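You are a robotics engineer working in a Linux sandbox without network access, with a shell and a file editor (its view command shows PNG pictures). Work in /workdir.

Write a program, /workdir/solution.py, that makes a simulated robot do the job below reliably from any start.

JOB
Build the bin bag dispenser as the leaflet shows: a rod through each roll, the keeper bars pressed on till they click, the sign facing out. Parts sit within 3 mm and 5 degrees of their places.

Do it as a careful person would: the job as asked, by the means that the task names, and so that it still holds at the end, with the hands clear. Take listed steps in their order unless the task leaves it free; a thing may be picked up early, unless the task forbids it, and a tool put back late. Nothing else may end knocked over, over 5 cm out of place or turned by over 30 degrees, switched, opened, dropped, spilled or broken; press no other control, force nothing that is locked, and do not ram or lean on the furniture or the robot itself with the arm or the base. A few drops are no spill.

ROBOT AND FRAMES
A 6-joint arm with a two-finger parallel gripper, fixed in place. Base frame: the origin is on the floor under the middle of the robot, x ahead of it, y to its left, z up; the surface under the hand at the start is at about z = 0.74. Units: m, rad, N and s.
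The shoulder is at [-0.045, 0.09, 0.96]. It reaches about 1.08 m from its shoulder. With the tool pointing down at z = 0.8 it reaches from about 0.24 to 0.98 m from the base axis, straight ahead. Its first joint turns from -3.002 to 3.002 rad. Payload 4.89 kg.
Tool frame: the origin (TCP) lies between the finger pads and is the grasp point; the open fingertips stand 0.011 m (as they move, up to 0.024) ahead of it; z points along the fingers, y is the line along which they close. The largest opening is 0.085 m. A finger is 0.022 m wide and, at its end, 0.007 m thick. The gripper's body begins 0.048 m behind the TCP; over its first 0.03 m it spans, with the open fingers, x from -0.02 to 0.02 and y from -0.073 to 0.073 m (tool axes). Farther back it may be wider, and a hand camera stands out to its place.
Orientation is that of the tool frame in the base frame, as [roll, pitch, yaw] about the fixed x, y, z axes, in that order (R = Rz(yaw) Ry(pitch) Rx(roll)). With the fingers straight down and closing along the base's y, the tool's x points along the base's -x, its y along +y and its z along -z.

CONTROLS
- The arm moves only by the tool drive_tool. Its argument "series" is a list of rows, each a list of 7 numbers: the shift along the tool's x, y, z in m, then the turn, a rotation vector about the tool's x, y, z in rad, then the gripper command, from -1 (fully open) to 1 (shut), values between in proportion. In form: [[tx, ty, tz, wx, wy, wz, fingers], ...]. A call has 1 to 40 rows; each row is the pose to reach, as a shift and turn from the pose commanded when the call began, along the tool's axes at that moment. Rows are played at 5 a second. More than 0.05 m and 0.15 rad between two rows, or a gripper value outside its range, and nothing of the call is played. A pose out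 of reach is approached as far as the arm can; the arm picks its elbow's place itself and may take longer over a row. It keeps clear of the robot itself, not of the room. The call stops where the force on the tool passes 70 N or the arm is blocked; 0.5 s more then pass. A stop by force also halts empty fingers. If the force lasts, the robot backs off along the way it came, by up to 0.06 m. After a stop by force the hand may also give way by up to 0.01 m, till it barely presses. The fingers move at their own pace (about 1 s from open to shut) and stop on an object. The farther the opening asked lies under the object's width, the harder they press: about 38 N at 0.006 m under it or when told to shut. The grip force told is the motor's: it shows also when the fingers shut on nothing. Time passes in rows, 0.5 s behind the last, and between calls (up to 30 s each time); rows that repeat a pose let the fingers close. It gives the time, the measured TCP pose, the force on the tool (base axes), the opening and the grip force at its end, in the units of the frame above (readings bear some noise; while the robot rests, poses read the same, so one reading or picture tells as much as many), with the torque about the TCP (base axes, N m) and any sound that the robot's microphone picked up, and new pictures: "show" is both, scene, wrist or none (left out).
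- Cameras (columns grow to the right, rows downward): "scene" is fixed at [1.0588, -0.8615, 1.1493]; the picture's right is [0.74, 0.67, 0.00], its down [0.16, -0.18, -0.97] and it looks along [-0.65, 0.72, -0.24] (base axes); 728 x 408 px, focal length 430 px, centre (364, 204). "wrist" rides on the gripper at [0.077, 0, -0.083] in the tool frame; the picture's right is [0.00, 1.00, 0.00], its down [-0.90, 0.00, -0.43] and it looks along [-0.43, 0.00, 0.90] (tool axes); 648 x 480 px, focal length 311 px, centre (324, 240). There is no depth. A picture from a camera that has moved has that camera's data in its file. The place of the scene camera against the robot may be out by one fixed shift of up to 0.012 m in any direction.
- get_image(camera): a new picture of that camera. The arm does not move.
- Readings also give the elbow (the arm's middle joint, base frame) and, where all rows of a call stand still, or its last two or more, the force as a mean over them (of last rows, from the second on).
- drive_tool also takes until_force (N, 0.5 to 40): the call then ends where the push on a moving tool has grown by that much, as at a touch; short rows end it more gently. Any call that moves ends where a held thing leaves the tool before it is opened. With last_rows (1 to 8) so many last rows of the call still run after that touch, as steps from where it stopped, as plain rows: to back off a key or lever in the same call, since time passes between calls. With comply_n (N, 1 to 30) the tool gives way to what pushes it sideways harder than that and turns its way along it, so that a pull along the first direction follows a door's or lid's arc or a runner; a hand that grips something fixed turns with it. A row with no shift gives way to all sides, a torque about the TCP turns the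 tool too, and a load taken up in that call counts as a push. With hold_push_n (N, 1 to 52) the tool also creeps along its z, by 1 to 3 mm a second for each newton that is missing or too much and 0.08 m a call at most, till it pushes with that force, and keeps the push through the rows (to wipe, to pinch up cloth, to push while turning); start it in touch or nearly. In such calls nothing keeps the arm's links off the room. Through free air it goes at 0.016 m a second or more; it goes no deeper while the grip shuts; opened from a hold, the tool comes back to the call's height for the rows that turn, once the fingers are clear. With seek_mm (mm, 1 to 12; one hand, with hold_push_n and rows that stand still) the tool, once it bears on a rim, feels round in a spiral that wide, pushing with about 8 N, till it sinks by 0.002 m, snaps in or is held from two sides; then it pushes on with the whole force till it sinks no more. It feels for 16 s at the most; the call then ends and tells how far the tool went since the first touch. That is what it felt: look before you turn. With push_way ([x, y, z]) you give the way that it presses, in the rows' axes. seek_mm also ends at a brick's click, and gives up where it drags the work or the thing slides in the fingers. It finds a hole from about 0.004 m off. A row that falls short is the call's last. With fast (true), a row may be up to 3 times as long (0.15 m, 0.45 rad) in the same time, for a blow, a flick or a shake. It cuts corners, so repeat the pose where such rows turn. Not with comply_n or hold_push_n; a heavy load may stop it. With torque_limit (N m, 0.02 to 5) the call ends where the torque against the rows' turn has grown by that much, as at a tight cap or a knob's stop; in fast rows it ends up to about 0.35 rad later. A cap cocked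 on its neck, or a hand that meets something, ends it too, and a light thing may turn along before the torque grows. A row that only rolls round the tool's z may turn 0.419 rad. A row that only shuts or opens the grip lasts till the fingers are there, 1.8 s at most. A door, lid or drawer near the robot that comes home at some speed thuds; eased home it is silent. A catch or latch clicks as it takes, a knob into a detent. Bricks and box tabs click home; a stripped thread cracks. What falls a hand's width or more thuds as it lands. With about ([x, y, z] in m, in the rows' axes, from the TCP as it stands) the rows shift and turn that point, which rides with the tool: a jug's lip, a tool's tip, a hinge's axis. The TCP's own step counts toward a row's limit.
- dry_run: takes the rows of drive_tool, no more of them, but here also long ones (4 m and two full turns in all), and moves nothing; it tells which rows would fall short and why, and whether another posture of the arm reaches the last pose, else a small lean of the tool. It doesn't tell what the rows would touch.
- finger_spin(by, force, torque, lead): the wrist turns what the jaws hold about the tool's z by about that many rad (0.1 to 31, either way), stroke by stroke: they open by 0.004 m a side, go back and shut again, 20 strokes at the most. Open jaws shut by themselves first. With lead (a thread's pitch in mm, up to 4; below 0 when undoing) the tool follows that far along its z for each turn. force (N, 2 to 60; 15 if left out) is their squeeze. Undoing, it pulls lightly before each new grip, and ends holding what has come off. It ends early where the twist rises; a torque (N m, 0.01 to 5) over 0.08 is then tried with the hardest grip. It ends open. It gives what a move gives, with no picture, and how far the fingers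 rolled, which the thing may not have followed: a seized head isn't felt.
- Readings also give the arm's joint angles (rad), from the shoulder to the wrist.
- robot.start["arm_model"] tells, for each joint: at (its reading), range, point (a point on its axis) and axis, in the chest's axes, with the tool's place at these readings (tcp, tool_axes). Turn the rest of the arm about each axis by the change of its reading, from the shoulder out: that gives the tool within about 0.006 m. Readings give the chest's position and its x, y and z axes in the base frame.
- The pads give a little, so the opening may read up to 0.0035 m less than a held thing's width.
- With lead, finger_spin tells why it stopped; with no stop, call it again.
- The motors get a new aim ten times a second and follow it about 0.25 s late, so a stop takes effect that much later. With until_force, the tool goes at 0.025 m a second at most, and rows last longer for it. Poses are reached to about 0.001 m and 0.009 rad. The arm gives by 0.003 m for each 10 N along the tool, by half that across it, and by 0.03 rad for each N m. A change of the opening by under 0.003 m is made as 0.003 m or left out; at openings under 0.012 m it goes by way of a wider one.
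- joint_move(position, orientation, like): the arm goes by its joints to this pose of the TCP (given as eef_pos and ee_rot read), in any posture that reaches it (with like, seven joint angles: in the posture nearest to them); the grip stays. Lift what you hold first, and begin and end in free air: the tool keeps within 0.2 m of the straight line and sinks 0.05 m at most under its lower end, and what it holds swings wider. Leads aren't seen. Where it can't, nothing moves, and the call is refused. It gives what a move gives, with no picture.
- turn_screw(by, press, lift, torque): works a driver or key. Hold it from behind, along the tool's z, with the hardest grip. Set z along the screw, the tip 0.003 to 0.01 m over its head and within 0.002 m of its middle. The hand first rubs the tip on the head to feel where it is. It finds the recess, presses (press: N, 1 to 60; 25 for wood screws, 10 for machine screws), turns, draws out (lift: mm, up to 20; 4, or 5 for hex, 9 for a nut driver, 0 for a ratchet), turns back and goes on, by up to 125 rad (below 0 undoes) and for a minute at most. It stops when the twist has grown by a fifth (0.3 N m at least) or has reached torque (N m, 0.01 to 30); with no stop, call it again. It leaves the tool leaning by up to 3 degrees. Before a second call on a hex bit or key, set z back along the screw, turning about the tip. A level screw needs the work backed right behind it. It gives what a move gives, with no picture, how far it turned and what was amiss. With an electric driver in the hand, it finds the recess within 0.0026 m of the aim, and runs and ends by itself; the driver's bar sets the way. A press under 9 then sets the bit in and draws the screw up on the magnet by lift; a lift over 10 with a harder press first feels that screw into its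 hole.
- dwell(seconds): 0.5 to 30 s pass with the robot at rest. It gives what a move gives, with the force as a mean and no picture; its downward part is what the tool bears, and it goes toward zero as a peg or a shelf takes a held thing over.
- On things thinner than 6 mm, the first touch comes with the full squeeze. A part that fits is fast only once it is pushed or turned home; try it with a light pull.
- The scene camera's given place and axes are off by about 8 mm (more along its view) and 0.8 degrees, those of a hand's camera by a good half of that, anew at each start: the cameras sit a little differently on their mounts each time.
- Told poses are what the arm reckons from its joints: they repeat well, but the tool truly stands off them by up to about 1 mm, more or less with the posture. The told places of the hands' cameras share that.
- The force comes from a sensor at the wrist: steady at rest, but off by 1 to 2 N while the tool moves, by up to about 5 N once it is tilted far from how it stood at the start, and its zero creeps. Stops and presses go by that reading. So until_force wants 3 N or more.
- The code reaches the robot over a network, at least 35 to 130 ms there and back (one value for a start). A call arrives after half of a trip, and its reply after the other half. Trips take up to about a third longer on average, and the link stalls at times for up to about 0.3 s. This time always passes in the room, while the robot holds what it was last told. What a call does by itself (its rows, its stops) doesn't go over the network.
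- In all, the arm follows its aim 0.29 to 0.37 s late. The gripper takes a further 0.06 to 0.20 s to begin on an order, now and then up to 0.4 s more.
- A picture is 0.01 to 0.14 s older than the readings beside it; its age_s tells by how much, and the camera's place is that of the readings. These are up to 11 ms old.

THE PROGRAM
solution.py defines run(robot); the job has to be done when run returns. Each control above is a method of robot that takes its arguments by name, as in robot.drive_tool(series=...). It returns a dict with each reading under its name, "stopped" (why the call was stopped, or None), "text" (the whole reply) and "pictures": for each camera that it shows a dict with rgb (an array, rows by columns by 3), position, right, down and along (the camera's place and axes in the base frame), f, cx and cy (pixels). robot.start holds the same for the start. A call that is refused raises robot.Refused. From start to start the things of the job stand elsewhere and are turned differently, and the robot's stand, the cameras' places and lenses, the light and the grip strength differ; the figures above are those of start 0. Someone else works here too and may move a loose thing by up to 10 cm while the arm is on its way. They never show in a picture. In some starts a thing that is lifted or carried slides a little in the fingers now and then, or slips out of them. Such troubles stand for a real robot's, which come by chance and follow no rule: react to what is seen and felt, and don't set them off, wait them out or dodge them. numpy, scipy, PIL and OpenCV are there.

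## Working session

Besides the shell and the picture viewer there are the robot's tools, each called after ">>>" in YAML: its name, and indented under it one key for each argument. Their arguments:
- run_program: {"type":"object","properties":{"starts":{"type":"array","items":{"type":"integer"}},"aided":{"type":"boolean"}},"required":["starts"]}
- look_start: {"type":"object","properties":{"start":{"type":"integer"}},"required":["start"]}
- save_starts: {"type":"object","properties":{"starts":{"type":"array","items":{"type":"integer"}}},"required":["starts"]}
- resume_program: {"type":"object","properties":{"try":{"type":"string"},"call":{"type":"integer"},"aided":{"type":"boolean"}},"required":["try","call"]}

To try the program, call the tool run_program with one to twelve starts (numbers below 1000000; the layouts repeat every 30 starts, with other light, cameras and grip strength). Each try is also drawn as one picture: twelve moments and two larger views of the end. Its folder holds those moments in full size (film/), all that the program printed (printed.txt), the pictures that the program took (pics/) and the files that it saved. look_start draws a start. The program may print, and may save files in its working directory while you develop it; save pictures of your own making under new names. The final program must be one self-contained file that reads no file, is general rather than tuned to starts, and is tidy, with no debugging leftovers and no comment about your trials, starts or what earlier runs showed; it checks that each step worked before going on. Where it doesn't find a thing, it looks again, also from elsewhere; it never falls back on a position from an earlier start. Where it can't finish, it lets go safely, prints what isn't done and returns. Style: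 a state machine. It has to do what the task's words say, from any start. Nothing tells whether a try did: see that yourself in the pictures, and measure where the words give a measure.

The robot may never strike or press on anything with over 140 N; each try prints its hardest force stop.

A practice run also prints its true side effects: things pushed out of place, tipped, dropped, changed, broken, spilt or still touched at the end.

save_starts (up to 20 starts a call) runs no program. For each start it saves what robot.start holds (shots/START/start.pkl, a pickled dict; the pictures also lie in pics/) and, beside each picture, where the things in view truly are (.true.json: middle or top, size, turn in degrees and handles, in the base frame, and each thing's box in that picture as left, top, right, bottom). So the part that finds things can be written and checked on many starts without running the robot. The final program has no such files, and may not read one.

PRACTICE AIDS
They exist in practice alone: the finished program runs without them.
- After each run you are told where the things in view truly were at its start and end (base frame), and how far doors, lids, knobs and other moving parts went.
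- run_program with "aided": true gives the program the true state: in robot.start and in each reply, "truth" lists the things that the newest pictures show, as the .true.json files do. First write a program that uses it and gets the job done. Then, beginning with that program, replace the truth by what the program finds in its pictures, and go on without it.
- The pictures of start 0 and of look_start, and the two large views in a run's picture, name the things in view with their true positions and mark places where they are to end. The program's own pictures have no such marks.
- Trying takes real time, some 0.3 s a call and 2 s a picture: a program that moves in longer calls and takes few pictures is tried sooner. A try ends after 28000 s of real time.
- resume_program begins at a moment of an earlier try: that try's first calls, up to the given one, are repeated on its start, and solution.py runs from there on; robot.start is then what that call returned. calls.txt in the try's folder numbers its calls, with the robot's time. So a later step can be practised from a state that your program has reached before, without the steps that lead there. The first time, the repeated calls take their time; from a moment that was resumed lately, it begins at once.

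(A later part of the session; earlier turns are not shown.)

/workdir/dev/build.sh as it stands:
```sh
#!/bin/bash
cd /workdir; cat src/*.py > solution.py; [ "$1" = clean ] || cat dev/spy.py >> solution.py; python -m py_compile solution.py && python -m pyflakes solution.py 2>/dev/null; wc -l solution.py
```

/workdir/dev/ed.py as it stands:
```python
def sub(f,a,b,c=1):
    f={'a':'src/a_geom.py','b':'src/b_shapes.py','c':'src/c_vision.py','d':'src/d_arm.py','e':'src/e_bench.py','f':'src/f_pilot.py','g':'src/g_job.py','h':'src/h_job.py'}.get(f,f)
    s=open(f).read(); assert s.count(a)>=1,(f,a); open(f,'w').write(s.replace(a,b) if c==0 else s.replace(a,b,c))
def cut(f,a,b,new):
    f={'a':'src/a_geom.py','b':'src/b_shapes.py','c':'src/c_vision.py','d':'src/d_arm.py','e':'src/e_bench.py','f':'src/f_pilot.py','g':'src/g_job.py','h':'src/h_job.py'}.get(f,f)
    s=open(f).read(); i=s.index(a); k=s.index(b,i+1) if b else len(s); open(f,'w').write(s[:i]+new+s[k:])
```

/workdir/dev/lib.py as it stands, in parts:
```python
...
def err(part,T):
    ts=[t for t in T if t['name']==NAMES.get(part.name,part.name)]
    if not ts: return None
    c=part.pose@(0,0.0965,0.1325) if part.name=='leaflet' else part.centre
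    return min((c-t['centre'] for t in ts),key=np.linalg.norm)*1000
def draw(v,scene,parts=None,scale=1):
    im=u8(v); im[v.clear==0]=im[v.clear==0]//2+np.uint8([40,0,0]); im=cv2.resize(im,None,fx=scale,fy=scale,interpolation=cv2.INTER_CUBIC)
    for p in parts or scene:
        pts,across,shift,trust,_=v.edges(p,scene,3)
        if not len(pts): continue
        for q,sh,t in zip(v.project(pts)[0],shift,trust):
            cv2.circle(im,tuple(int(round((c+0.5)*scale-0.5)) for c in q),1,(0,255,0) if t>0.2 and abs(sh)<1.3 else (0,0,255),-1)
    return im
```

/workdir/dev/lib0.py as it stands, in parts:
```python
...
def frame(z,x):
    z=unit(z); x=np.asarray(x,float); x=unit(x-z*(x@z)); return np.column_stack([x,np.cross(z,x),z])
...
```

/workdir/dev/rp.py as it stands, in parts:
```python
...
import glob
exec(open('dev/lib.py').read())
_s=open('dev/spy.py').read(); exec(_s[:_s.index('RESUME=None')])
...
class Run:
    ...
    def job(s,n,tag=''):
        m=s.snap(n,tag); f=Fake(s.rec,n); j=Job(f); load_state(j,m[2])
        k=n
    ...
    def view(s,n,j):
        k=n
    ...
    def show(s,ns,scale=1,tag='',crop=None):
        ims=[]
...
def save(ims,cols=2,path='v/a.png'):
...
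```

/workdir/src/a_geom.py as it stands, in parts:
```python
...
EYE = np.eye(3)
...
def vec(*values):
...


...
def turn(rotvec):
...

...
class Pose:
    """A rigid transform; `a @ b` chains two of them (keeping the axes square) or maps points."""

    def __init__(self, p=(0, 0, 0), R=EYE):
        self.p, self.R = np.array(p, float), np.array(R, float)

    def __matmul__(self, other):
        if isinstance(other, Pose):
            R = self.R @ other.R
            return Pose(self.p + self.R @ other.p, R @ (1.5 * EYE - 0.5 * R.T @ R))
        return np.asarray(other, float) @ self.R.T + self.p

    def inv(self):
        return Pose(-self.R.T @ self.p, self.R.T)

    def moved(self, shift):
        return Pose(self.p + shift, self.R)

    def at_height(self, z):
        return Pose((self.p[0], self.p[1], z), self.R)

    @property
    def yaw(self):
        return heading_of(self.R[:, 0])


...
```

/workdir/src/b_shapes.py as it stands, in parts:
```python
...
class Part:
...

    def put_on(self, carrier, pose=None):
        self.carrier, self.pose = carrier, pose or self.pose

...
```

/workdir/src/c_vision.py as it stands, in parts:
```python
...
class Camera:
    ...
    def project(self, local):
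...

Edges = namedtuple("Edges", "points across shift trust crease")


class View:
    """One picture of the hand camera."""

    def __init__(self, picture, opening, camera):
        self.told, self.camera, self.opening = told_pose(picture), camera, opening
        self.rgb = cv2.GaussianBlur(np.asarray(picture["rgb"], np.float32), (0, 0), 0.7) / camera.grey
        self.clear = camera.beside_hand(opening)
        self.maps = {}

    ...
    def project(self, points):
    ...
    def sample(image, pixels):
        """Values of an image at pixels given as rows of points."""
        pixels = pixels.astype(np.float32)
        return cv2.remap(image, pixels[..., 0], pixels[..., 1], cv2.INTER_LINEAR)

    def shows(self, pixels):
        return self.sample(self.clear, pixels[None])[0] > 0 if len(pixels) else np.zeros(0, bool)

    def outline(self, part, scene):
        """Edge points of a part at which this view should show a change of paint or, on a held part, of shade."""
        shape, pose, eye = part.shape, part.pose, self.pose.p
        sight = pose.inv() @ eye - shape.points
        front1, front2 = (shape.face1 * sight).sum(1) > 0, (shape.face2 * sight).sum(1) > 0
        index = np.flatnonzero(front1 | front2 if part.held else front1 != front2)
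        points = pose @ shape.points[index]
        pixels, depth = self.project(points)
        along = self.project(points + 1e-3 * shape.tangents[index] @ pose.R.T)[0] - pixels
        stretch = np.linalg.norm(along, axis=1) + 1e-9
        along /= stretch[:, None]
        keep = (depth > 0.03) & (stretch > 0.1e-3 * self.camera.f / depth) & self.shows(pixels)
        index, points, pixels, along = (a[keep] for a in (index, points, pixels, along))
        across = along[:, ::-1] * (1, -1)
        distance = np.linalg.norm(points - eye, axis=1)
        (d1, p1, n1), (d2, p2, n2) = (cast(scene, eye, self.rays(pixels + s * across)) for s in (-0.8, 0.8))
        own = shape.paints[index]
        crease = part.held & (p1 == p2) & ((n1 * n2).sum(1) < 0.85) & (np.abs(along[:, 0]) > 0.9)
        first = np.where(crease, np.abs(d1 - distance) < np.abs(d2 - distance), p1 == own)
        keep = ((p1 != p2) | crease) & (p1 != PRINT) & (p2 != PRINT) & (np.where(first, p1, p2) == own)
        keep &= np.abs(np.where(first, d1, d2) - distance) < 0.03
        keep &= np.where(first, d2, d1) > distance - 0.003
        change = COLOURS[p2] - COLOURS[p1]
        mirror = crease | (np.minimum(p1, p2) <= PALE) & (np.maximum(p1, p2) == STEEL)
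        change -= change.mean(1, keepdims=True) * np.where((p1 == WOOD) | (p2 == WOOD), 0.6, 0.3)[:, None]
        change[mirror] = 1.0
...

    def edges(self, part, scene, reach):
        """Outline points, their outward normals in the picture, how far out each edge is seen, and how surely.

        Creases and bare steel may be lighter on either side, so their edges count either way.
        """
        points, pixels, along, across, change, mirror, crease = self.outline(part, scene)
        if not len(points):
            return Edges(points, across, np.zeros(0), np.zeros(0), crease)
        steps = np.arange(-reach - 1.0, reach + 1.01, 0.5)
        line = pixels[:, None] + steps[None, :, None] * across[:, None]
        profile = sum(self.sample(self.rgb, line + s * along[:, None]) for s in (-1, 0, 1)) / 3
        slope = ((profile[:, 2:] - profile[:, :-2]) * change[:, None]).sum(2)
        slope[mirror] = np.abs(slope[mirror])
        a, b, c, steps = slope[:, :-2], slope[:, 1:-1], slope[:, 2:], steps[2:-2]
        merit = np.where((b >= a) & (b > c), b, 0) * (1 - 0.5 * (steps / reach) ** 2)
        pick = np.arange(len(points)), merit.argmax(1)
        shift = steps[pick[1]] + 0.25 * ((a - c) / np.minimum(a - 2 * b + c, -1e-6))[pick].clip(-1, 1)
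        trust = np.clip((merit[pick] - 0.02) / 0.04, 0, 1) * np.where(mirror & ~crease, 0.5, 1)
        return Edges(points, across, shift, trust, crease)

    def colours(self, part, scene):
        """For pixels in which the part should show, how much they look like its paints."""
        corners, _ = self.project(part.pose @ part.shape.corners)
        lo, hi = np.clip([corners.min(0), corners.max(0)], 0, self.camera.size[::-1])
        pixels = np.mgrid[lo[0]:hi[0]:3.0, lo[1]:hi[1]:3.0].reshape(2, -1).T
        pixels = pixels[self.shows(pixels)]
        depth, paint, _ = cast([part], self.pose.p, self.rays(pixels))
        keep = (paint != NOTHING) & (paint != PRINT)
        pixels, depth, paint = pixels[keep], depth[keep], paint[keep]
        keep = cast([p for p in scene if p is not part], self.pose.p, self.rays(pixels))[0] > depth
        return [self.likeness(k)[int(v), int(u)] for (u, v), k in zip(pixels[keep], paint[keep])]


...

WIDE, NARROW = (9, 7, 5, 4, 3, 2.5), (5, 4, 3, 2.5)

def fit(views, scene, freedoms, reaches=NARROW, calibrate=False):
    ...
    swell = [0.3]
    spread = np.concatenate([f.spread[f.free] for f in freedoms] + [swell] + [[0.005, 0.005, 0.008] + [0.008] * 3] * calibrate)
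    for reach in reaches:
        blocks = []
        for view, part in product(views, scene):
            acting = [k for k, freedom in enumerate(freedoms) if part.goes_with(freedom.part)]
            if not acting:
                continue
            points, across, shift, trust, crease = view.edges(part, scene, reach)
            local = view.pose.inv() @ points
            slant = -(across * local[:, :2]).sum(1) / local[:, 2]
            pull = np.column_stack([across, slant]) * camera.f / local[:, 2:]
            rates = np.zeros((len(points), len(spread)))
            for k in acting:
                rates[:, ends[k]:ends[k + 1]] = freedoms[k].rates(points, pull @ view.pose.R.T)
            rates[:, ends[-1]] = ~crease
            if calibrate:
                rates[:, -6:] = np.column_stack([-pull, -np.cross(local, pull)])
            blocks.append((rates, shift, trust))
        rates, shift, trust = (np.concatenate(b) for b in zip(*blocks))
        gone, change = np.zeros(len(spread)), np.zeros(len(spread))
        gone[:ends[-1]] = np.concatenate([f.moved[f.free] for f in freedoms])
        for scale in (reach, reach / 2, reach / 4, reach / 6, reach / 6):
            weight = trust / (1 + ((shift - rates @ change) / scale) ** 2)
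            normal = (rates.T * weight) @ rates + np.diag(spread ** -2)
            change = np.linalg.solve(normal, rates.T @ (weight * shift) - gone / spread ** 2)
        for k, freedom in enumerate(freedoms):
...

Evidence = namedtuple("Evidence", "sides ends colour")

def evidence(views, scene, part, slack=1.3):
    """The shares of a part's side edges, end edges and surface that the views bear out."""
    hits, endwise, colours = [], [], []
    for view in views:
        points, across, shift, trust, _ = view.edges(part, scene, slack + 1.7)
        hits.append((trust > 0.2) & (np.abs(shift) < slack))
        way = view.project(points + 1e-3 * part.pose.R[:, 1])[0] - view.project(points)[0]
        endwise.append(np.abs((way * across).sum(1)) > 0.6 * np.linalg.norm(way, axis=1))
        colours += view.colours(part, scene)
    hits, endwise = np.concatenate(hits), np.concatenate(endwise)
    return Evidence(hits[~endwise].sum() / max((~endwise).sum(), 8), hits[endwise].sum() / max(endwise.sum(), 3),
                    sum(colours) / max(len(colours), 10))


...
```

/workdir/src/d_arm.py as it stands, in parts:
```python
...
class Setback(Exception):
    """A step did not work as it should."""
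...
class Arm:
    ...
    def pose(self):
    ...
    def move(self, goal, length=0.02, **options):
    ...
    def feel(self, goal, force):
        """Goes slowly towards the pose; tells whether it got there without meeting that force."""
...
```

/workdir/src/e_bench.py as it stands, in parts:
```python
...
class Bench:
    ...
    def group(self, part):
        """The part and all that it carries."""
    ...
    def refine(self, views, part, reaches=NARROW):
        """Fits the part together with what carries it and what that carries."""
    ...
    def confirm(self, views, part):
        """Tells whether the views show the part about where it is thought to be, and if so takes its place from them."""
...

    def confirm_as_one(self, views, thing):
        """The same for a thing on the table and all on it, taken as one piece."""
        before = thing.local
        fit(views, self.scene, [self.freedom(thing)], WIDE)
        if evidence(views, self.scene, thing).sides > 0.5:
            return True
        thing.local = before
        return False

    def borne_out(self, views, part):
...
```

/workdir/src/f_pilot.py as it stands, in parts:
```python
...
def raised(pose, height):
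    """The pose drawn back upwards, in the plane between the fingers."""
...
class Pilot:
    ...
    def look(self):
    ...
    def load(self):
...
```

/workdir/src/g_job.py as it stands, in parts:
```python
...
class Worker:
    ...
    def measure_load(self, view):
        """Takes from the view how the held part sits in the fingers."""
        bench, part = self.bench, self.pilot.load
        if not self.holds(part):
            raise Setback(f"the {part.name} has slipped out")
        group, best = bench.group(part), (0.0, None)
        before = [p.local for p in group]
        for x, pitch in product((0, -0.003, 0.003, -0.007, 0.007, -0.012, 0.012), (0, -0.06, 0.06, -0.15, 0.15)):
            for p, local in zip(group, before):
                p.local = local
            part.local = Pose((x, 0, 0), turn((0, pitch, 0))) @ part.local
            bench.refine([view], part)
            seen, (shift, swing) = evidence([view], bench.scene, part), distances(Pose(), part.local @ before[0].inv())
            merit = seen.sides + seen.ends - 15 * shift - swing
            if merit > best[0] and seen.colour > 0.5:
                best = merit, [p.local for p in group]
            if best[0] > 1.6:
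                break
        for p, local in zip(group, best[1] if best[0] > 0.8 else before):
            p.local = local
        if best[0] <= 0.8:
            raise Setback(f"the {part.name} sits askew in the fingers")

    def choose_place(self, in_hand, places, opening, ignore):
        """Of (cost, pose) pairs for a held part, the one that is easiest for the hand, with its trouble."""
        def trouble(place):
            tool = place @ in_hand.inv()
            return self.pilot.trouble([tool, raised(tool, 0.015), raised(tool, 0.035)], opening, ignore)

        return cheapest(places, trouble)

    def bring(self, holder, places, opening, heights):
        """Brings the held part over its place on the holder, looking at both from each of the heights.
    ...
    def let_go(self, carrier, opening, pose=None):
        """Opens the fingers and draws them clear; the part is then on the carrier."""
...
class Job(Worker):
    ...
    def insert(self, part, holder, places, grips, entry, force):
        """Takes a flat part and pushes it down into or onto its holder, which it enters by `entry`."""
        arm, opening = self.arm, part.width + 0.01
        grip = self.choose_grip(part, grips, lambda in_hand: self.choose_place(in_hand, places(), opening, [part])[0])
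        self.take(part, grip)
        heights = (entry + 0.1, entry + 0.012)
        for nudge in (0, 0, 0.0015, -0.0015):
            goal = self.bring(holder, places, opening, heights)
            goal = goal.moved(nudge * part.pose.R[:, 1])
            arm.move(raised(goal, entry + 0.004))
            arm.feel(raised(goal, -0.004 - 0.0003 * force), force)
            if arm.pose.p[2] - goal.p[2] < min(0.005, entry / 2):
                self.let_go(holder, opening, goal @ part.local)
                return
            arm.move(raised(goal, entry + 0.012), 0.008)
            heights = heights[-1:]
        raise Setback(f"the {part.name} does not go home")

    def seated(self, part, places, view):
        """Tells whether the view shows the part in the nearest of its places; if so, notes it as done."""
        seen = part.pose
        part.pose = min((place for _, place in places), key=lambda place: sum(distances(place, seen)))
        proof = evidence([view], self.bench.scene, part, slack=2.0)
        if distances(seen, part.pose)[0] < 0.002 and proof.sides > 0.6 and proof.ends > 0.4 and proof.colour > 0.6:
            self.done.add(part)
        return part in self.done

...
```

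```bash
cd /workdir; cat > dev/lg <<'E'
#!/bin/bash
# dev/lg RUN_START [from-call] [to-call] : short log
r=${1%_*}; s=${1#*_}; [ "$r" = "$1" ] && s='*'
d=$(ls -d /workdir/runs/$(printf %03d $r)_start$s); awk -v n=${2:-0} -v m=${3:-99999} '{ if (match($0,/^    \.[0-9]+/)) c=substr($0,6,RLENGTH-5)+0; if (c>=n && c<=m) print }' $d/log.txt | ( [ -n "$ALL" ] && cat || grep -vP '^    \.[0-9]* t=[0-9.]* [0-9]*r  .*o=[0-9.]*$' ) | sed 's/STOP stopped in row \([0-9]*\): the force on the tool changed.*/TOUCH \1/' | cut -c1-170
E
sed -i "s|^def rundir(r):.*|def rundir(r):\n    a=str(r).split('_'); return glob.glob(f'runs/{int(a[0]):03d}_start'+(a[1] if len(a)>1 else '*'))[0]|" dev/rp.py
dev/lg 13_1 23; dev/lg 13_5 23;  python - <<'E'
exec(open('dev/rp.py').read())
save(Run('13_1').show([36,38])+Run('13_5').show([26,28]))
E
```

```text
  cal [-2.8  3.9 -4.3] [-3.3  3.9  2.4] 0.74
  cal [-1.8  4.1 -4.2] [-3.2  3.8  1.5] 0.74
  seen#24 base True 73/96/95 err [0.4, 0.9, -0.0] tilt 0
  seen#24 base True 87/90/98 err [0.4, 0.9, -0.0] tilt 0
  seen#24 base True 81/84/96 err [0.4, 0.9, -0.0] tilt 0
  seen#24 base True 86/98/96 err [0.4, 0.9, -0.0] tilt 0
  find#24 plate rack True 95/81/87 [0.717 0.38  0.75 ]
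  find#24 rod rest True 74/45/79 [0.343 0.652 0.751]
  find#24 leaflet True 69/93/71 [0.722 0.719 0.872]
  find#24 blue roll True 82/84/84 [0.212 0.688 0.822]
  find#24 green roll True 87/95/94 [0.468 0.778 0.822]
  find#24 black roll True 92/98/85 [0.314 0.804 0.822]
  find#24 keeper bar True 99/100/86 [0.812 0.233 0.748]
  find#24 keeper bar True 98/100/84 [0.775 0.287 0.748]
  cal [-1.7  4.9 -4.2] [-1.5  3.7  1.7] 0.7403
== PLATE 24 t 39.2 cpu 31
  seen#26 plate rack True 100/86/92 err [0.6, 1.1, 0.3] tilt 0
  seen#26 side plate True 92/100/92 err [0.5, 0.4, 0.3] tilt 0
  seen#28 side plate True 94/100/96 err [0.3, 2.9, 0.3] tilt 0
    .30 t=77.3 8r 7 [0.6609, 0.3801, 0.8142] F[0.0, 0.4, -0.4] o=0.0216
  load#34 side plate 100/91/93 [-33.7, -0.2, 35.2] pitch -0.1 slope 0.4 err [0.1, 0.8, -0.3] tilt 0
  load#36 side plate 100/88/91 [-33.3, -0.1, 35.1] pitch 0.0 slope -0.3 err [-0.3, 0.5, -0.1] tilt 0
  one#36 base True 96/81/97 err [0.1, 0.7, 0.3] tilt 0
  load#38 side plate 100/52/94 [-29.8, -0.1, 33.6] pitch 3.1 slope -3.1 err [0.3, -3.4, 1.3] tilt 0
  one#38 base True 100/97/94 err [0.3, 0.5, 0.3] tilt 0
    .40 t=90.4 8r 14 [0.6206, 0.4516, 0.8217] F[0.0, 0.1, 1.1] o=0.006 TOUCH 7
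  load#43 side plate 100/81/95 [-32.6, -0.0, 34.1] pitch -0.0 slope 2.9 err [-0.6, 0.1, 0.6] tilt 3
  one#43 base True 98/98/97 err [0.1, 0.7, 0.3] tilt 0
    .45 t=97.1 8r 14 [0.6186, 0.4495, 0.8207] F[-3.6, -2.3, 0.7] o=0.006 TOUCH 7
  load#48 side plate 100/69/95 [-28.9, -0.1, 30.5] pitch 0.7 slope -0.9 err [-0.3, -4.4, 2.0] tilt 3
  one#48 base True 100/93/96 err [-0.4, 0.2, 0.3] tilt 0
    .50 t=103.8 8r 14 [0.6238, 0.4542, 0.8214] F[-0.6, 0.1, 0.4] o=0.006 TOUCH 6
  load#53 side plate 100/69/92 [-28.9, -0.1, 30.3] pitch 0.6 slope -0.0 err [0.2, -4.7, 3.1] tilt 4
  one#53 base True 98/92/97 err [-0.6, 0.0, 0.3] tilt 0
    .55 t=110.2 8r 14 [0.6217, 0.4525, 0.8214] F[-0.3, 0.6, 0.0] o=0.006 TOUCH 6
!! the side plate does not go home
  cal [-7.7  2.4  2.8] [-0.7  8.6  4.2] 0.7399
  cal [-8.9  2.5  3.1] [-0.6  9.1  5.1] 0.7395
  seen#24 base True 59/87/94 err [0.7, -1.0, -0.5] tilt 0
  seen#24 base True 80/94/97 err [0.7, -1.0, -0.5] tilt 0
  seen#24 base True 76/95/94 err [0.7, -1.0, -0.5] tilt 0
  seen#24 base True 77/100/96 err [0.7, -1.0, -0.5] tilt 0
  find#24 plate rack True 95/79/83 [0.7   0.289 0.749]
  find#24 rod rest True 71/47/62 [0.403 0.607 0.75 ]
  find#24 leaflet True 70/86/72 [0.73  0.615 0.872]
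  find#24 blue roll True 80/83/78 [0.257 0.697 0.821]
  find#24 green roll True 92/96/93 [0.496 0.802 0.821]
  find#24 black roll True 93/97/74 [0.254 0.511 0.821]
  find#24 keeper bar True 100/100/85 [0.781 0.207 0.748]
  find#24 keeper bar True 82/100/81 [0.841 0.123 0.748]
  cal [-8.3  4.1  3.6] [3.2 7.8 4.9] 0.7401
== PLATE 24 t 42.3 cpu 49
  seen#26 plate rack True 100/80/89 err [0.6, -0.6, 0.1] tilt 0
  seen#26 side plate True 88/100/87 err [1.0, -0.8, 0.1] tilt 0
  seen#28 side plate False 84/16/81 err [1.0, -0.5, 0.1] tilt 0
  seen#28 side plate False 84/16/81 err [1.0, -0.5, 0.1] tilt 0
!! the side plate is not under the hand
```

View /workdir/v/a.png

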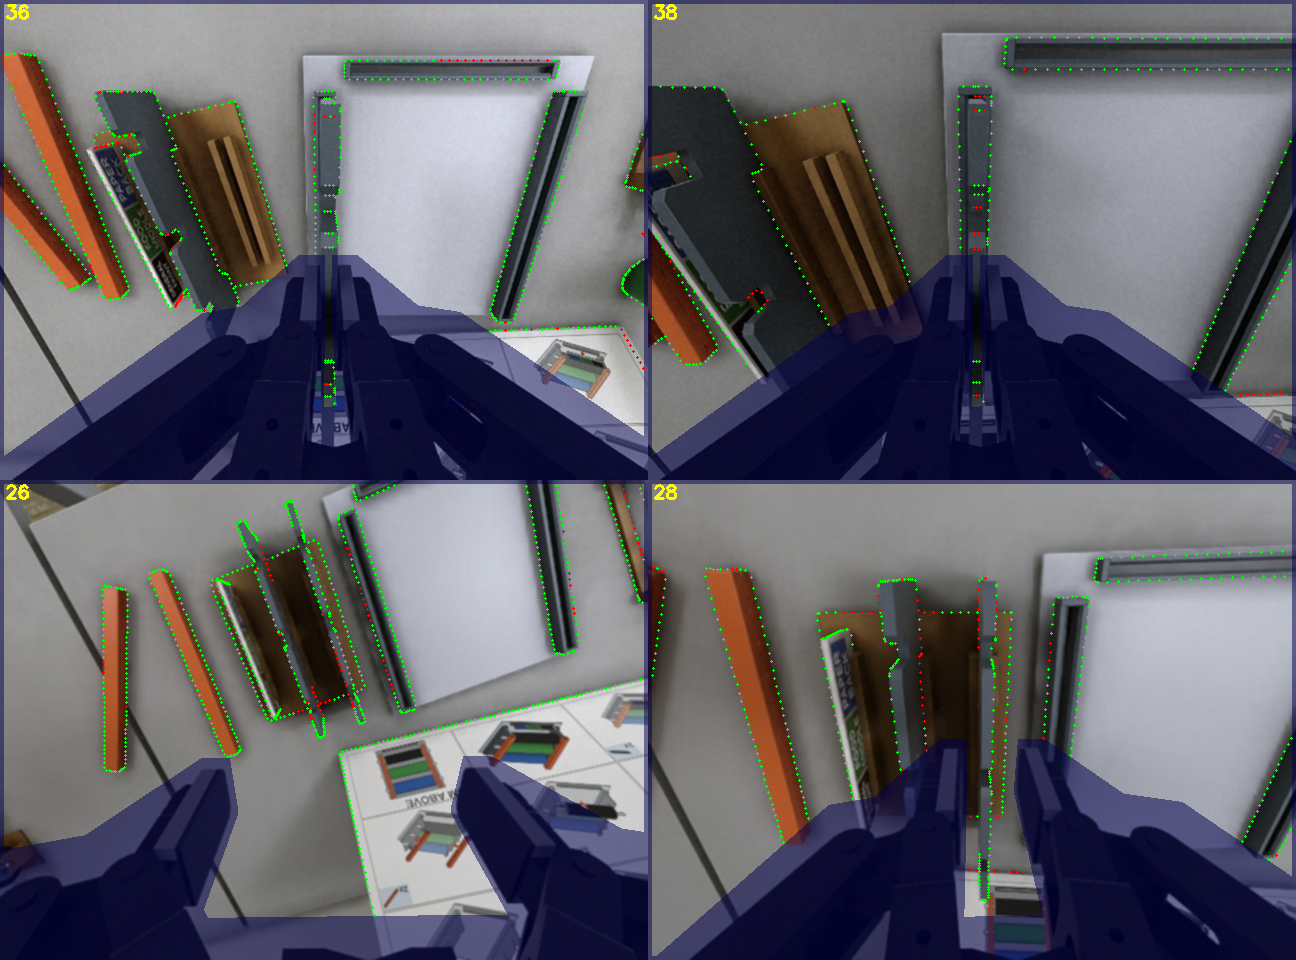

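```bash
cd /workdir; python - <<'E'
exec(open('dev/ed.py').read())
cut('c','Edges = namedtuple','class View','''class Edges:
    """Outline points of a part, and for each the edges that the picture shows along its outward normal."""

    def __init__(self, view, part, scene, reach):
        self.view, self.reach = view, reach
        self.points, self.pixels, along, self.across, change, either, self.crease = view.outline(part, scene)
        way = view.project(self.points + 1e-3 * part.pose.R[:, 1])[0] - self.pixels
        self.endwise = np.abs((way * self.across).sum(1)) > 0.6 * np.linalg.norm(way, axis=1)
        self.weight = np.where(either & ~self.crease, 0.5, 1)
        steps = np.arange(-reach - 1.0, reach + 1.01, 0.5)
        line = self.pixels[:, None] + steps[None, :, None] * self.across[:, None]
        profile = sum(view.sample(view.rgb, line + s * along[:, None]) for s in (-1, 0, 1)) / 3
        slope = ((profile[:, 2:] - profile[:, :-2]) * change[:, None]).sum(2)
        slope[either] = np.abs(slope[either])
        a, b, c = slope[:, :-2], slope[:, 1:-1], slope[:, 2:]
        self.strength = np.where((b >= a) & (b > c), b, 0)
        self.shifts = steps[2:-2] + 0.25 * ((a - c) / np.minimum(a - 2 * b + c, -1e-6)).clip(-1, 1)

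    @staticmethod
    def sureness(strength):
        return np.clip((strength - 0.02) / 0.04, 0, 1)

    def likeliest(self):
        """How far out each point's edge is seen, and how surely."""
        merit = self.strength * (1 - 0.5 * (self.shifts / self.reach) ** 2)
        pick = np.arange(len(merit)), merit.argmax(1)
        return self.shifts[pick], self.sureness(merit[pick]) * self.weight

    def support(self, points):
        """For each set of moved outline points, the share of side points plus that of end points that lie on edges."""
        bump = np.exp(-0.5 * (np.arange(-5, 6) / 2.0) ** 2)
        hits = np.zeros((len(self.points), self.strength.shape[1] + 12))
        for k, height in enumerate(bump):
            band = hits[:, 1 + k:1 + k + self.strength.shape[1]]
            np.maximum(band, height * self.sureness(self.strength), out=band)
        shift = ((self.view.project(points)[0] - self.pixels) * self.across).sum(-1)
        column = np.clip(np.round(2 * (shift + self.reach)).astype(int) + 6, 0, hits.shape[1] - 1)
        share = np.where(self.endwise, 1 / max(self.endwise.sum(), 3), 1 / max((~self.endwise).sum(), 8))
        return hits[np.arange(len(self.points)), column] @ share


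''')
cut('c','    def edges(self','    def colours','')
sub('c','''        pixels = pixels.astype(np.float32)
        return cv2.remap''','''        if not pixels.size:
            return np.zeros(pixels.shape[:2] + image.shape[2:])
        pixels = pixels.astype(np.float32)
        return cv2.remap''')
sub('c',"return self.sample(self.clear, pixels[None])[0] > 0 if len(pixels) else np.zeros(0, bool)","return self.sample(self.clear, pixels[None])[0] > 0")
sub('c','''"""Edge points of a part at which this view should show a change of paint or, on a held part, of shade."""''',
'''"""Edge points of a part at which this view should show a change of paint or, from close by, of shade.

        Creases and bare steel may be lighter on either side, so their edges count either way.
        """''')
sub('c',"index = np.flatnonzero(front1 | front2 if part.held else front1 != front2)","""close = (np.linalg.norm(sight, axis=1) < 0.2) & (part.width > 0)
        index = np.flatnonzero(np.where(close, front1 | front2, front1 != front2))""")
sub('c',"crease = part.held & (p1","crease = close[index] & (p1")
sub('c',"mirror","either",0)
sub('c',"""            points, across, shift, trust, crease = view.edges(part, scene, reach)
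""","""            edges = Edges(view, part, scene, reach)
            points, across = edges.points, edges.across
""")
sub('c',"= ~crease\n","= ~edges.crease\n")
sub('c',"blocks.append((rates, shift, trust))","blocks.append((rates, *edges.likeliest()))")
cut('c',"        points, across, shift, trust, _ = view.edges(part, scene, slack","        colours +=",'''        edges = Edges(view, part, scene, slack + 1.7)
        shift, trust = edges.likeliest()
        hits.append((trust > 0.2) & (np.abs(shift) < slack))
        endwise.append(edges.endwise)
''')
sub('c',"WIDE, NARROW = (9, 7, 5, 4, 3, 2.5), (5, 4, 3, 2.5)","WIDE, NARROW, FINE = (9, 7, 5, 4, 3, 2.5), (5, 4, 3, 2.5), (2, 2)")
sub('c',"Evidence = namedtuple",'''def align(view, scene, part, frame, shifts, turns):
    """Tries every pair of a shift and a turn (in the axes of `frame`) on a part, and makes the likeliest one."""
    edges = Edges(view, part, scene, 45)
    local, best = frame.inv() @ edges.points, (-math.inf, Pose())
    for rotvec in turns:
        merit = edges.support(frame @ (local @ turn(rotvec).T + shifts[:, None]))
        merit -= 20 * np.linalg.norm(shifts, axis=1) + np.linalg.norm(rotvec)
        if merit.max() > best[0]:
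            best = merit.max(), Pose(shifts[merit.argmax()], turn(rotvec))
    part.pose = frame @ best[1] @ frame.inv() @ part.pose


Evidence = namedtuple''')
cut('b','    @property\n    def held','    def put_on','')
sub('e',"    def confirm_as_one",'''    def confirm_held(self, view, part):
        """The same for the held part, which may have slid and swung between the pads."""
        before = part.local
        shifts = np.array(list(product(np.arange(-12, 12.1, 0.5), (-0.4, 0, 0.4), np.arange(-6, 12.1)))) / 1000
        for fineness in (1, 0.25):
            align(view, self.scene, part, self.hand.pose, shifts * fineness,
                  np.outer(np.arange(-12, 13) * 0.015 * fineness, EYE[1]))
        self.refine([view], part, FINE)
        if self.borne_out([view], part):
            return True
        part.local = before
        return False

    def confirm_as_one''')
cut('g',"        group, best = bench.group(part), (0.0, None)","    def choose_place",'''        if not bench.confirm_held(view, part):
            raise Setback(f"the {part.name} sits askew in the fingers")

''')
sub('dev/lib.py',"pts,across,shift,trust,_=v.edges(p,scene,3)","e=Edges(v,p,scene,3); pts=e.points; shift,trust=e.likeliest()")
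E
cat > dev/t2.py <<'E'
exec(open('dev/rp.py').read())
ims=[]
for run,n0,ns in ((10,36,(36,38,40)),(10,61,(61,63,65)),('13_1',36,(34,36,38,43,48,53))):
  r=Run(run); start=r.job(n0).pilot.load.local
  for n in ns:
    j=r.job(n); v=r.view(n,j); p=j.pilot.load; p.local=start; t0=time.time()
    ok=j.bench.confirm_held(v,p); e=evidence([v],j.bench.scene,p)
    t=min([t for t in r.rec[n][2]['truth'] if t['name']==p.name],key=lambda t:np.linalg.norm(p.centre-t['centre']))
    print(n,ok,np.round(e,2),(p.local@p.shape.middle*1000).round(1),'slope %.1f'%math.degrees(math.asin(p.pose.R[2,1])),t['tilt'],(p.pose.R.T@(p.centre-t['centre'])*1000).round(1),round(time.time()-t0,1))
for run,n in (('13_5',28),('13_1',28)):
    r=Run(run); j=r.job(26); v=r.view(n,j); p=j.bench.plates[0]; print(j.bench.confirm([v],p),evidence([v],j.bench.scene,p),err(p,r.rec[n][2]['truth']))
E
python dev/t2.py | sed 's/np.float64//g'
```

```text
36 True [1.   0.85 0.81] [-36.   -0.5  35.5] slope 0.3 0 [0.7 1.6 1. ] 0.9
38 True [0.98 0.79 0.88] [-35.    0.   38.9] slope -2.9 3 [1.1 1.3 0.4] 0.9
40 True [1.   0.93 0.91] [-35.   -0.7  38.5] slope -7.3 7 [1.5 1.7 0.7] 0.8
61 True [0.89 0.78 0.76] [-36.   -0.6  35.9] slope -0.3 0 [1.6 1.5 1.3] 0.9
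63 True [1.   0.87 0.92] [-35.6  -0.5  36.3] slope 0.0 0 [ 1.4  1.4 -0.2] 0.7
65 True [1.   0.85 0.96] [-35.9  -0.2  35.7] slope 0.2 0 [0.9 1.  0.3] 0.6
34 True [1.   0.89 0.94] [-33.7  -0.2  35.2] slope 0.3 0 [ 0.1  0.8 -0.2] 1.1
36 True [1.   0.86 0.92] [-33.3  -0.1  35.1] slope -0.3 0 [-0.3  0.5 -0. ] 0.7
38 False [0.12 0.97 0.93] [-33.3  -0.1  35.1] slope -0.0 0 [ 0.3  0.2 -0. ] 0.4
43 True [0.5  0.79 0.96] [-33.5  -0.1  34.7] slope 3.6 3 [-0.5  1.   0. ] 0.4
48 False [0.12 0.12 0.95] [-33.3  -0.1  35.1] slope -0.3 3 [-0.3  0.  -2.5] 0.4
53 False [0.12 0.13 0.93] [-33.3  -0.1  35.1] slope 0.5 4 [ 0.2 -0.2 -1.7] 0.4
True Evidence(sides=(0.8709677419354839), ends=(0.6153846153846154), colour=np.float32(0.81562716)) [-0.07004611 -1.5083316   0.08131819]
True Evidence(sides=(0.9285714285714286), ends=(0.8333333333333334), colour=np.float32(0.9614198)) [0.58790283 0.30652899 0.32738986]
```

```bash
cd /workdir; python - <<'E'
exec(open('dev/ed.py').read())
sub('e','''        if self.borne_out([view], part):
            return True
        part.local = before
''','''        seen = evidence([view], self.scene, part)
        if seen.ends > 0.3 and seen.colour > 0.5:
            return True
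        part.local = before
''')
cut('g',"        for nudge in (0, 0, 0.0015, -0.0015):","    def seated",'''        for nudge in (0, 0, 0.0015, -0.0015):
            goal = self.bring(holder, places, opening, heights)
            place, goal = goal @ part.local, goal.moved(nudge * part.pose.R[:, 1])
            arm.move(raised(goal, entry + 0.004))
            arm.feel(raised(goal, -0.004 - 0.0003 * force), force)
            self.measure_load(self.pilot.look())
            ends = vec(0, 1, 0) * [[part.shape.lo[1]], [part.shape.hi[1]]]
            if (place.inv() @ part.pose @ ends)[:, 2].max() < 0.55 * entry:
                self.let_go(holder, opening, place)
                return
            arm.move(raised(arm.aim, entry), 0.008)
            heights = heights[-1:]
        raise Setback(f"the {part.name} does not go home")

''')
E
python dev/t2.py | sed 's/np.float64//g' | tail -6; dev/build.sh
```

```text
38 True [0.12 0.82 0.93] [-33.5  -0.1  34.9] slope 0.1 0 [0.3 0.4 0.2] 0.4
43 True [0.5  0.79 0.96] [-33.5  -0.1  34.7] slope 3.6 3 [-0.5  1.   0. ] 0.5
48 True [0.12 0.76 0.94] [-34.3  -0.1  32.8] slope 3.2 3 [-0.3  1.  -0.3] 0.4
53 True [0.25 0.79 0.94] [-34.3  -0.1  32.9] slope 3.9 4 [0.1 0.8 0.5] 0.4
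True Evidence(sides=(0.8709677419354839), ends=(0.6153846153846154), colour=np.float32(0.81562716)) [-0.07004611 -1.5083316   0.08131819]
True Evidence(sides=(0.9285714285714286), ends=(0.8333333333333334), colour=np.float32(0.9614198)) [0.58790283 0.30652899 0.32738986]
1725 solution.py
```

>>> run_program:
  starts: [1,5]
  aided: true

```text
start 1: the program ran to its end; ended at 492 s after 255 calls; force stops 0; side effects: none; picture: runs/014_start1/film.png
truly, at the start (base frame, m): dispenser base middle [0.573, 0.537, 0.752], turned -49.0 degrees; side plate middle [0.68, 0.407, 0.779], turned -37.0 degrees; side plate middle [0.716, 0.38, 0.779], turned -37.0 degrees; rod middle [0.314, 0.68, 0.76], turned -44.0 degrees; black bag roll middle [0.314, 0.803, 0.822], turned 112.0 degrees; rod middle [0.342, 0.652, 0.76], turned -44.0 degrees; green bag roll middle [0.468, 0.777, 0.822], turned 82.0 degrees; rod middle [0.371, 0.624, 0.76], turned -44.0 degrees; blue bag roll middle [0.211, 0.688, 0.822], turned -38.0 degrees; colour sign middle [0.753, 0.353, 0.764], turned -127.0 degrees; keeper bar middle [0.774, 0.286, 0.748], turned -45.0 degrees; keeper bar middle [0.811, 0.233, 0.748], turned -29.0 degrees; plate rack middle [0.716, 0.38, 0.75], turned -37.0 degrees
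truly, at the end (base frame, m): dispenser base middle [0.573, 0.537, 0.752], turned -49.0 degrees; side plate middle [0.644, 0.472, 0.781], turned -49.0 degrees; side plate middle [0.518, 0.615, 0.781], turned -49.0 degrees; rod middle [0.313, 0.68, 0.76], turned -44.0 degrees; black bag roll middle [0.688, 0.379, 0.782], turned 143.0 degrees; rod middle [0.635, 0.592, 0.796], turned 41.0 degrees; green bag roll middle [0.581, 0.544, 0.791], turned -139.0 degrees; rod middle [0.58, 0.544, 0.796], turned 41.0 degrees; blue bag roll middle [0.635, 0.591, 0.792], turned 41.0 degrees; colour sign middle [0.753, 0.353, 0.764], turned -127.0 degrees; keeper bar middle [0.774, 0.286, 0.748], turned -45.0 degrees; keeper bar middle [0.811, 0.233, 0.748], turned -29.0 degrees; rod rest middle [0.343, 0.652, 0.751], turned 46.0 degrees; slide clicker middle [0.124, 0.831, 0.749], turned -49.0 degrees; notepad middle [0.219, 0.919, 0.75], turned -35.0 degrees; travel mouse middle [0.039, 0.88, 0.754], turned -40.0 degrees
Setback while trying to thread a rod into the roll: the rod is not under the hand
done: ['side plate', 'green roll', 'blue roll', 'side plate']

start 5: the program ran to its end; ended at 183 s after 91 calls; force stops 0; side effects: none; picture: runs/014_start5/film.png
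truly, at the start (base frame, m): dispenser base middle [0.564, 0.43, 0.752], turned -43.0 degrees; side plate middle [0.668, 0.322, 0.779], turned -45.0 degrees; side plate middle [0.7, 0.29, 0.779], turned -45.0 degrees; rod middle [0.368, 0.63, 0.76], turned -33.0 degrees; black bag roll middle [0.254, 0.512, 0.822], turned -140.0 degrees; rod middle [0.402, 0.609, 0.76], turned -33.0 degrees; green bag roll middle [0.496, 0.802, 0.822], turned 87.0 degrees; rod middle [0.436, 0.587, 0.76], turned -33.0 degrees; blue bag roll middle [0.257, 0.698, 0.822], turned -73.0 degrees; colour sign middle [0.732, 0.258, 0.764], turned -135.0 degrees; keeper bar middle [0.781, 0.208, 0.748], turned -48.0 degrees; keeper bar middle [0.841, 0.124, 0.748], turned -75.0 degrees; slide clicker middle [0.124, 0.76, 0.749], turned -49.0 degrees; travel mouse middle [0.039, 0.81, 0.754], turned -40.0 degrees; notepad middle [0.219, 0.849, 0.75], turned -35.0 degrees; rod rest middle [0.403, 0.608, 0.751], turned 57.0 degrees
truly, at the end (base frame, m): dispenser base middle [0.564, 0.43, 0.752], turned -43.0 degrees; side plate middle [0.64, 0.372, 0.781], turned -44.0 degrees; side plate middle [0.502, 0.503, 0.781], turned -43.0 degrees; rod middle [0.368, 0.63, 0.76], turned -33.0 degrees; black bag roll middle [0.254, 0.512, 0.822], turned -140.0 degrees; rod middle [0.402, 0.609, 0.76], turned -33.0 degrees; green bag roll middle [0.496, 0.802, 0.822], turned 87.0 degrees; rod middle [0.436, 0.587, 0.76], turned -33.0 degrees; blue bag roll middle [0.67, 0.292, 0.782], turned -45.0 degrees; colour sign middle [0.732, 0.258, 0.764], turned -135.0 degrees; keeper bar middle [0.781, 0.208, 0.748], turned -48.0 degrees; keeper bar middle [0.841, 0.124, 0.748], turned -75.0 degrees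; rod rest middle [0.403, 0.608, 0.751], turned 57.0 degrees; slide clicker middle [0.124, 0.76, 0.749], turned -49.0 degrees; notepad middle [0.219, 0.849, 0.75], turned -35.0 degrees; dispenser leaflet middle [0.744, 0.627, 0.873], turned -50.0 degrees
Setback while trying to thread a rod into the roll: the rod is not under the hand
done: ['side plate', 'side plate']
```

```bash
cd /workdir; dev/lg 14_1 66 160 | cut -c1-130; dev/lg 14_1 250; dev/lg 14_5 87;  python - <<'E'
exec(open('dev/rp.py').read())
save(Run('14_1').show([253,255])+Run('14_5').show([89,91]))
E
```

```text
  seen#68 base True 100/100/98 err [0.2, 0.9, 0.1] tilt 0
  seen#68 side plate True 100/100/98 err [0.1, 0.4, 0.1] tilt 0
  seated True 95/100/97 err [0.1, 0.7, 0.1] tilt 0
== LAY 68 t 133.6 cpu 44
  seen#70 blue roll True 77/76/80 err [0.5, -0.1, -0.4] tilt 0
  seen#72 blue roll True 100/93/91 err [0.7, -0.1, -0.2] tilt 0
    .74 t=145.1 8r 7 [0.2163, 0.6908, 0.8763] F[0.1, 0.8, -0.5] o=0.0704
  load#78 blue roll 91/80/87 [-39.8, 0.4, 35.4] pitch 37.8 slope -86.4 err [4.6, -0.7, 2.5] tilt 1
  load#80 blue roll 87/82/89 [-40.3, 0.3, 35.4] pitch 38.0 slope -0.2 err [-0.0, -0.1, 5.9] tilt 87
  one#80 plate rack True 98/100/96 err [0.6, 1.3, 0.1] tilt 0
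    .82 t=165.3 11r 4.5 [0.6552, 0.3343, 0.7883] F[-0.2, -0.4, 0.4] o=0.0512 TOUCH 11
  seen#87 plate rack True 91/100/84 err [0.1, 0.9, 0.1] tilt 0
  seen#87 blue roll True 100/100/95 err [0.6, 0.7, -0.1] tilt 90
== THREAD 87 t 172.5 cpu 50
  seen#89 rod rest True 63/68/85 err [-0.5, 1.3, 0.1] tilt 0
  seen#91 rod True 87/84/96 err [0.1, 0.8, 0.1] tilt 90
    .93 t=183.9 8r 7 [0.3124, 0.6217, 0.7747] F[0.1, -0.5, 0.3] o=0.022
  load#97 rod 90/70/95 [-29.7, 0.1, 32.6] pitch 29.8 slope 0.3 err [-0.4, -1.2, 0.9] tilt 90
  seen#99 plate rack True 89/100/86 err [0.4, 0.9, 0.1] tilt 0
  seen#99 blue roll True 100/100/94 err [1.0, 0.8, -0.1] tilt 90
  load#102 rod 81/64/80 [-26.5, 0.1, 30.2] pitch 29.6 slope 0.3 err [-0.3, -4.4, 1.4] tilt 90
  load#104 rod 87/76/80 [-26.9, 0.0, 30.9] pitch 29.4 slope -0.1 err [-0.5, -4.0, 1.8] tilt 90
    .106 t=210.8 9r 6 [0.5631, 0.2106, 0.7959] F[0.7, -0.3, -1.1] o=0.0116
    .108 t=217.0 27r 8 [0.6256, 0.2946, 0.7956] F[0.3, -0.1, -0.7] o=0.0116
== CENTRE 111 t 220.7 cpu 56
  seen#113 plate rack True 94/95/84 err [0.1, 0.3, 0.1] tilt 0
  seen#113 rod True 52/37/99 err [3.6, 0.5, 1.6] tilt 90
  seen#115 rod False 38/33/97 err [-0.0, 0.2, 1.6] tilt 90
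  seen#115 rod True 82/78/99 err [0.5, 0.2, 1.6] tilt 90
    .117 t=230.3 8r 7 [0.5865, 0.2422, 0.7944] F[0.4, 0.1, 0.2] o=0.026
    .120 t=236.6 16r 8 [0.6237, 0.2924, 0.7965] F[0.1, -0.8, -1.5] o=0.0116
  seen#125 plate rack True 92/100/86 err [0.2, 0.7, 0.1] tilt 0
  seen#125 rod True 75/72/99 err [2.0, 0.8, 1.6] tilt 90
== HANG 125 t 243.1 cpu 57
  seen#127 blue roll True 70/80/96 err [-0.3, 0.6, 0.1] tilt 90
    .129 t=249.8 8r 7 [0.6872, 0.3786, 0.7938] F[0.4, -0.1, -0.6] o=0.0624
  load#133 blue roll 100/78/93 [0.0, -0.2, 11.5] pitch 0.6 slope -0.8 err [0.0, 0.1, 1.2] tilt 90
  load#135 blue roll 53/75/92 [-0.7, 0.4, 9.2] pitch -0.2 slope 0.7 err [0.1, 1.0, 3.0] tilt 91
  one#135 base True 100/76/96 err [0.3, 0.4, 0.1] tilt 0
  load#137 blue roll 90/78/94 [-0.5, 0.7, 10.9] pitch -0.3 slope 0.3 err [0.1, 0.7, 1.3] tilt 90
  one#137 base False 77/69/97 err [0.3, 0.4, 0.1] tilt 0
  seen#139 base True 94/71/86 err [0.1, 0.6, 0.1] tilt 0
  load#141 blue roll 81/84/94 [-0.5, 0.6, 11.1] pitch -0.6 slope 0.2 err [-0.4, 1.0, 1.5] tilt 90
  one#141 base True 98/75/96 err [0.2, 0.5, 0.1] tilt 0
  load#143 blue roll 93/78/94 [-0.3, 0.7, 11.4] pitch -0.0 slope -0.6 err [-0.8, 0.7, 1.1] tilt 90
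  one#143 base True 52/74/98 err [0.1, 0.4, 0.1] tilt 0
    .145 t=281.9 9r 5 [0.6359, 0.5918, 0.8072] F[-0.5, 0.0, -1.7] o=0.0508
    .147 t=284.1 1r 4 [0.6352, 0.5914, 0.8044] F[-0.1, 0.3, -1.9] o=0.0508
  seen#152 base True 89/85/88 err [0.2, 0.7, 0.1] tilt 0
  seen#152 rod True 57/83/95 err [0.7, 0.0, 0.1] tilt 90
== LAY 152 t 289.9 cpu 67
  seen#154 green roll True 71/80/88 err [-0.4, -0.1, 1.0] tilt 0
  seen#156 green roll True 100/98/94 err [0.2, -0.1, 0.3] tilt 0
    .158 t=303.3 8r 7 [0.4723, 0.7744, 0.8766] F[1.1, 0.5, 0.8] o=0.0704
  seen#251 plate rack True 89/96/94 err [-0.0, 0.9, 0.1] tilt 0
  seen#251 black roll True 100/100/83 err [0.0, 0.1, -0.1] tilt 90
== THREAD 251 t 484.2 cpu 98
  seen#253 rod rest True 93/77/86 err [-0.3, -0.1, 0.1] tilt 0
  seen#255 rod False 89/23/98 err [-0.0, 0.0, 0.1] tilt 90
  seen#255 rod False 90/23/98 err [-0.0, 0.2, 0.1] tilt 90
!! the rod is not under the hand
  seen#89 rod rest True 52/56/68 err [0.8, -1.0, 0.0] tilt 0
  seen#91 rod True 84/45/95 err [1.0, 10.8, 0.0] tilt 90
!! the rod is not under the hand
```

View /workdir/v/a.png

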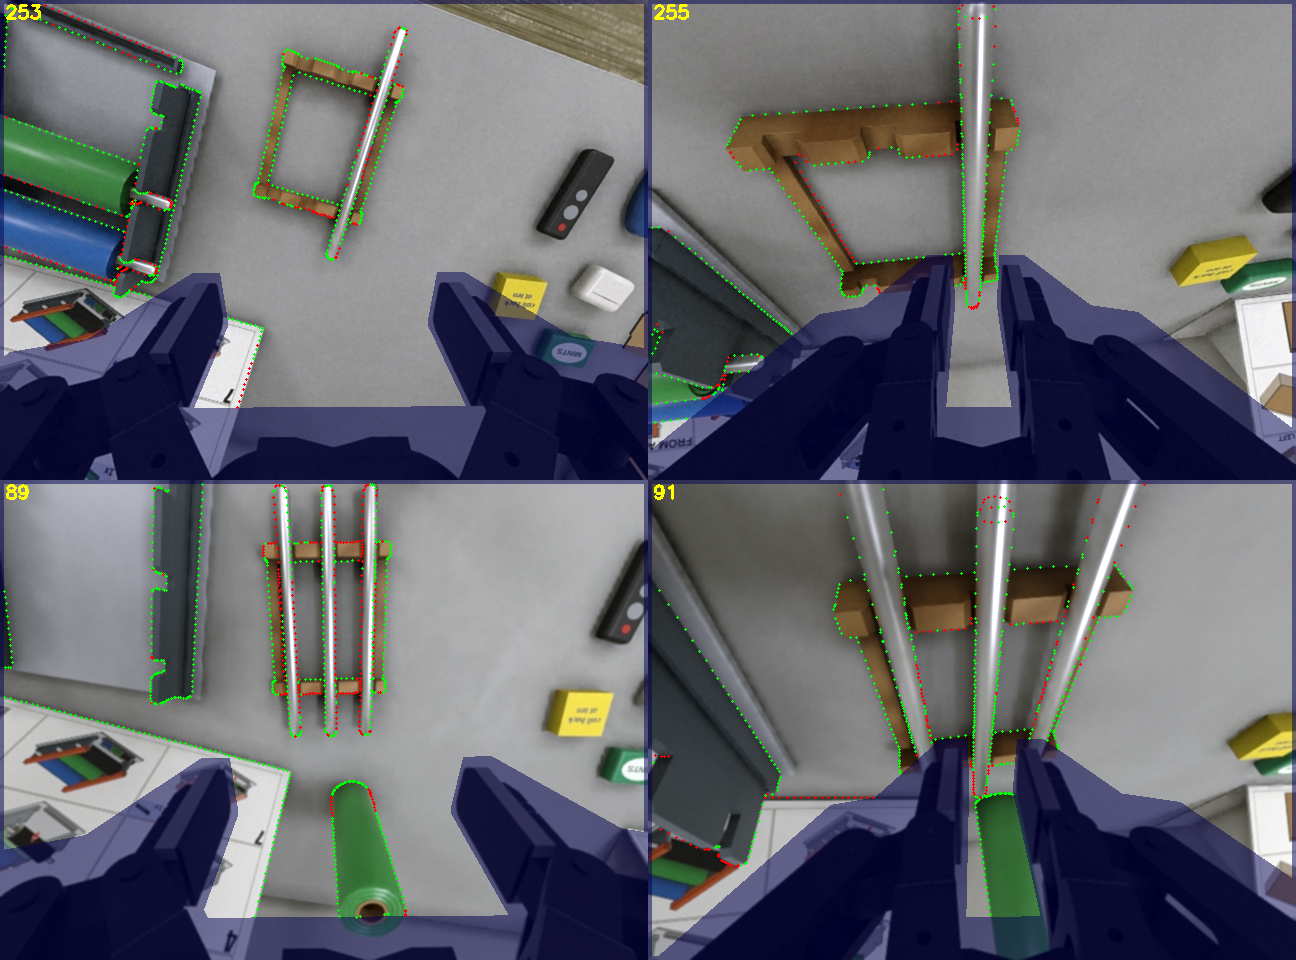

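```bash
cd /workdir; python dev/rp.py 14_1 97 104 80 137
```

```text
(no output)
```

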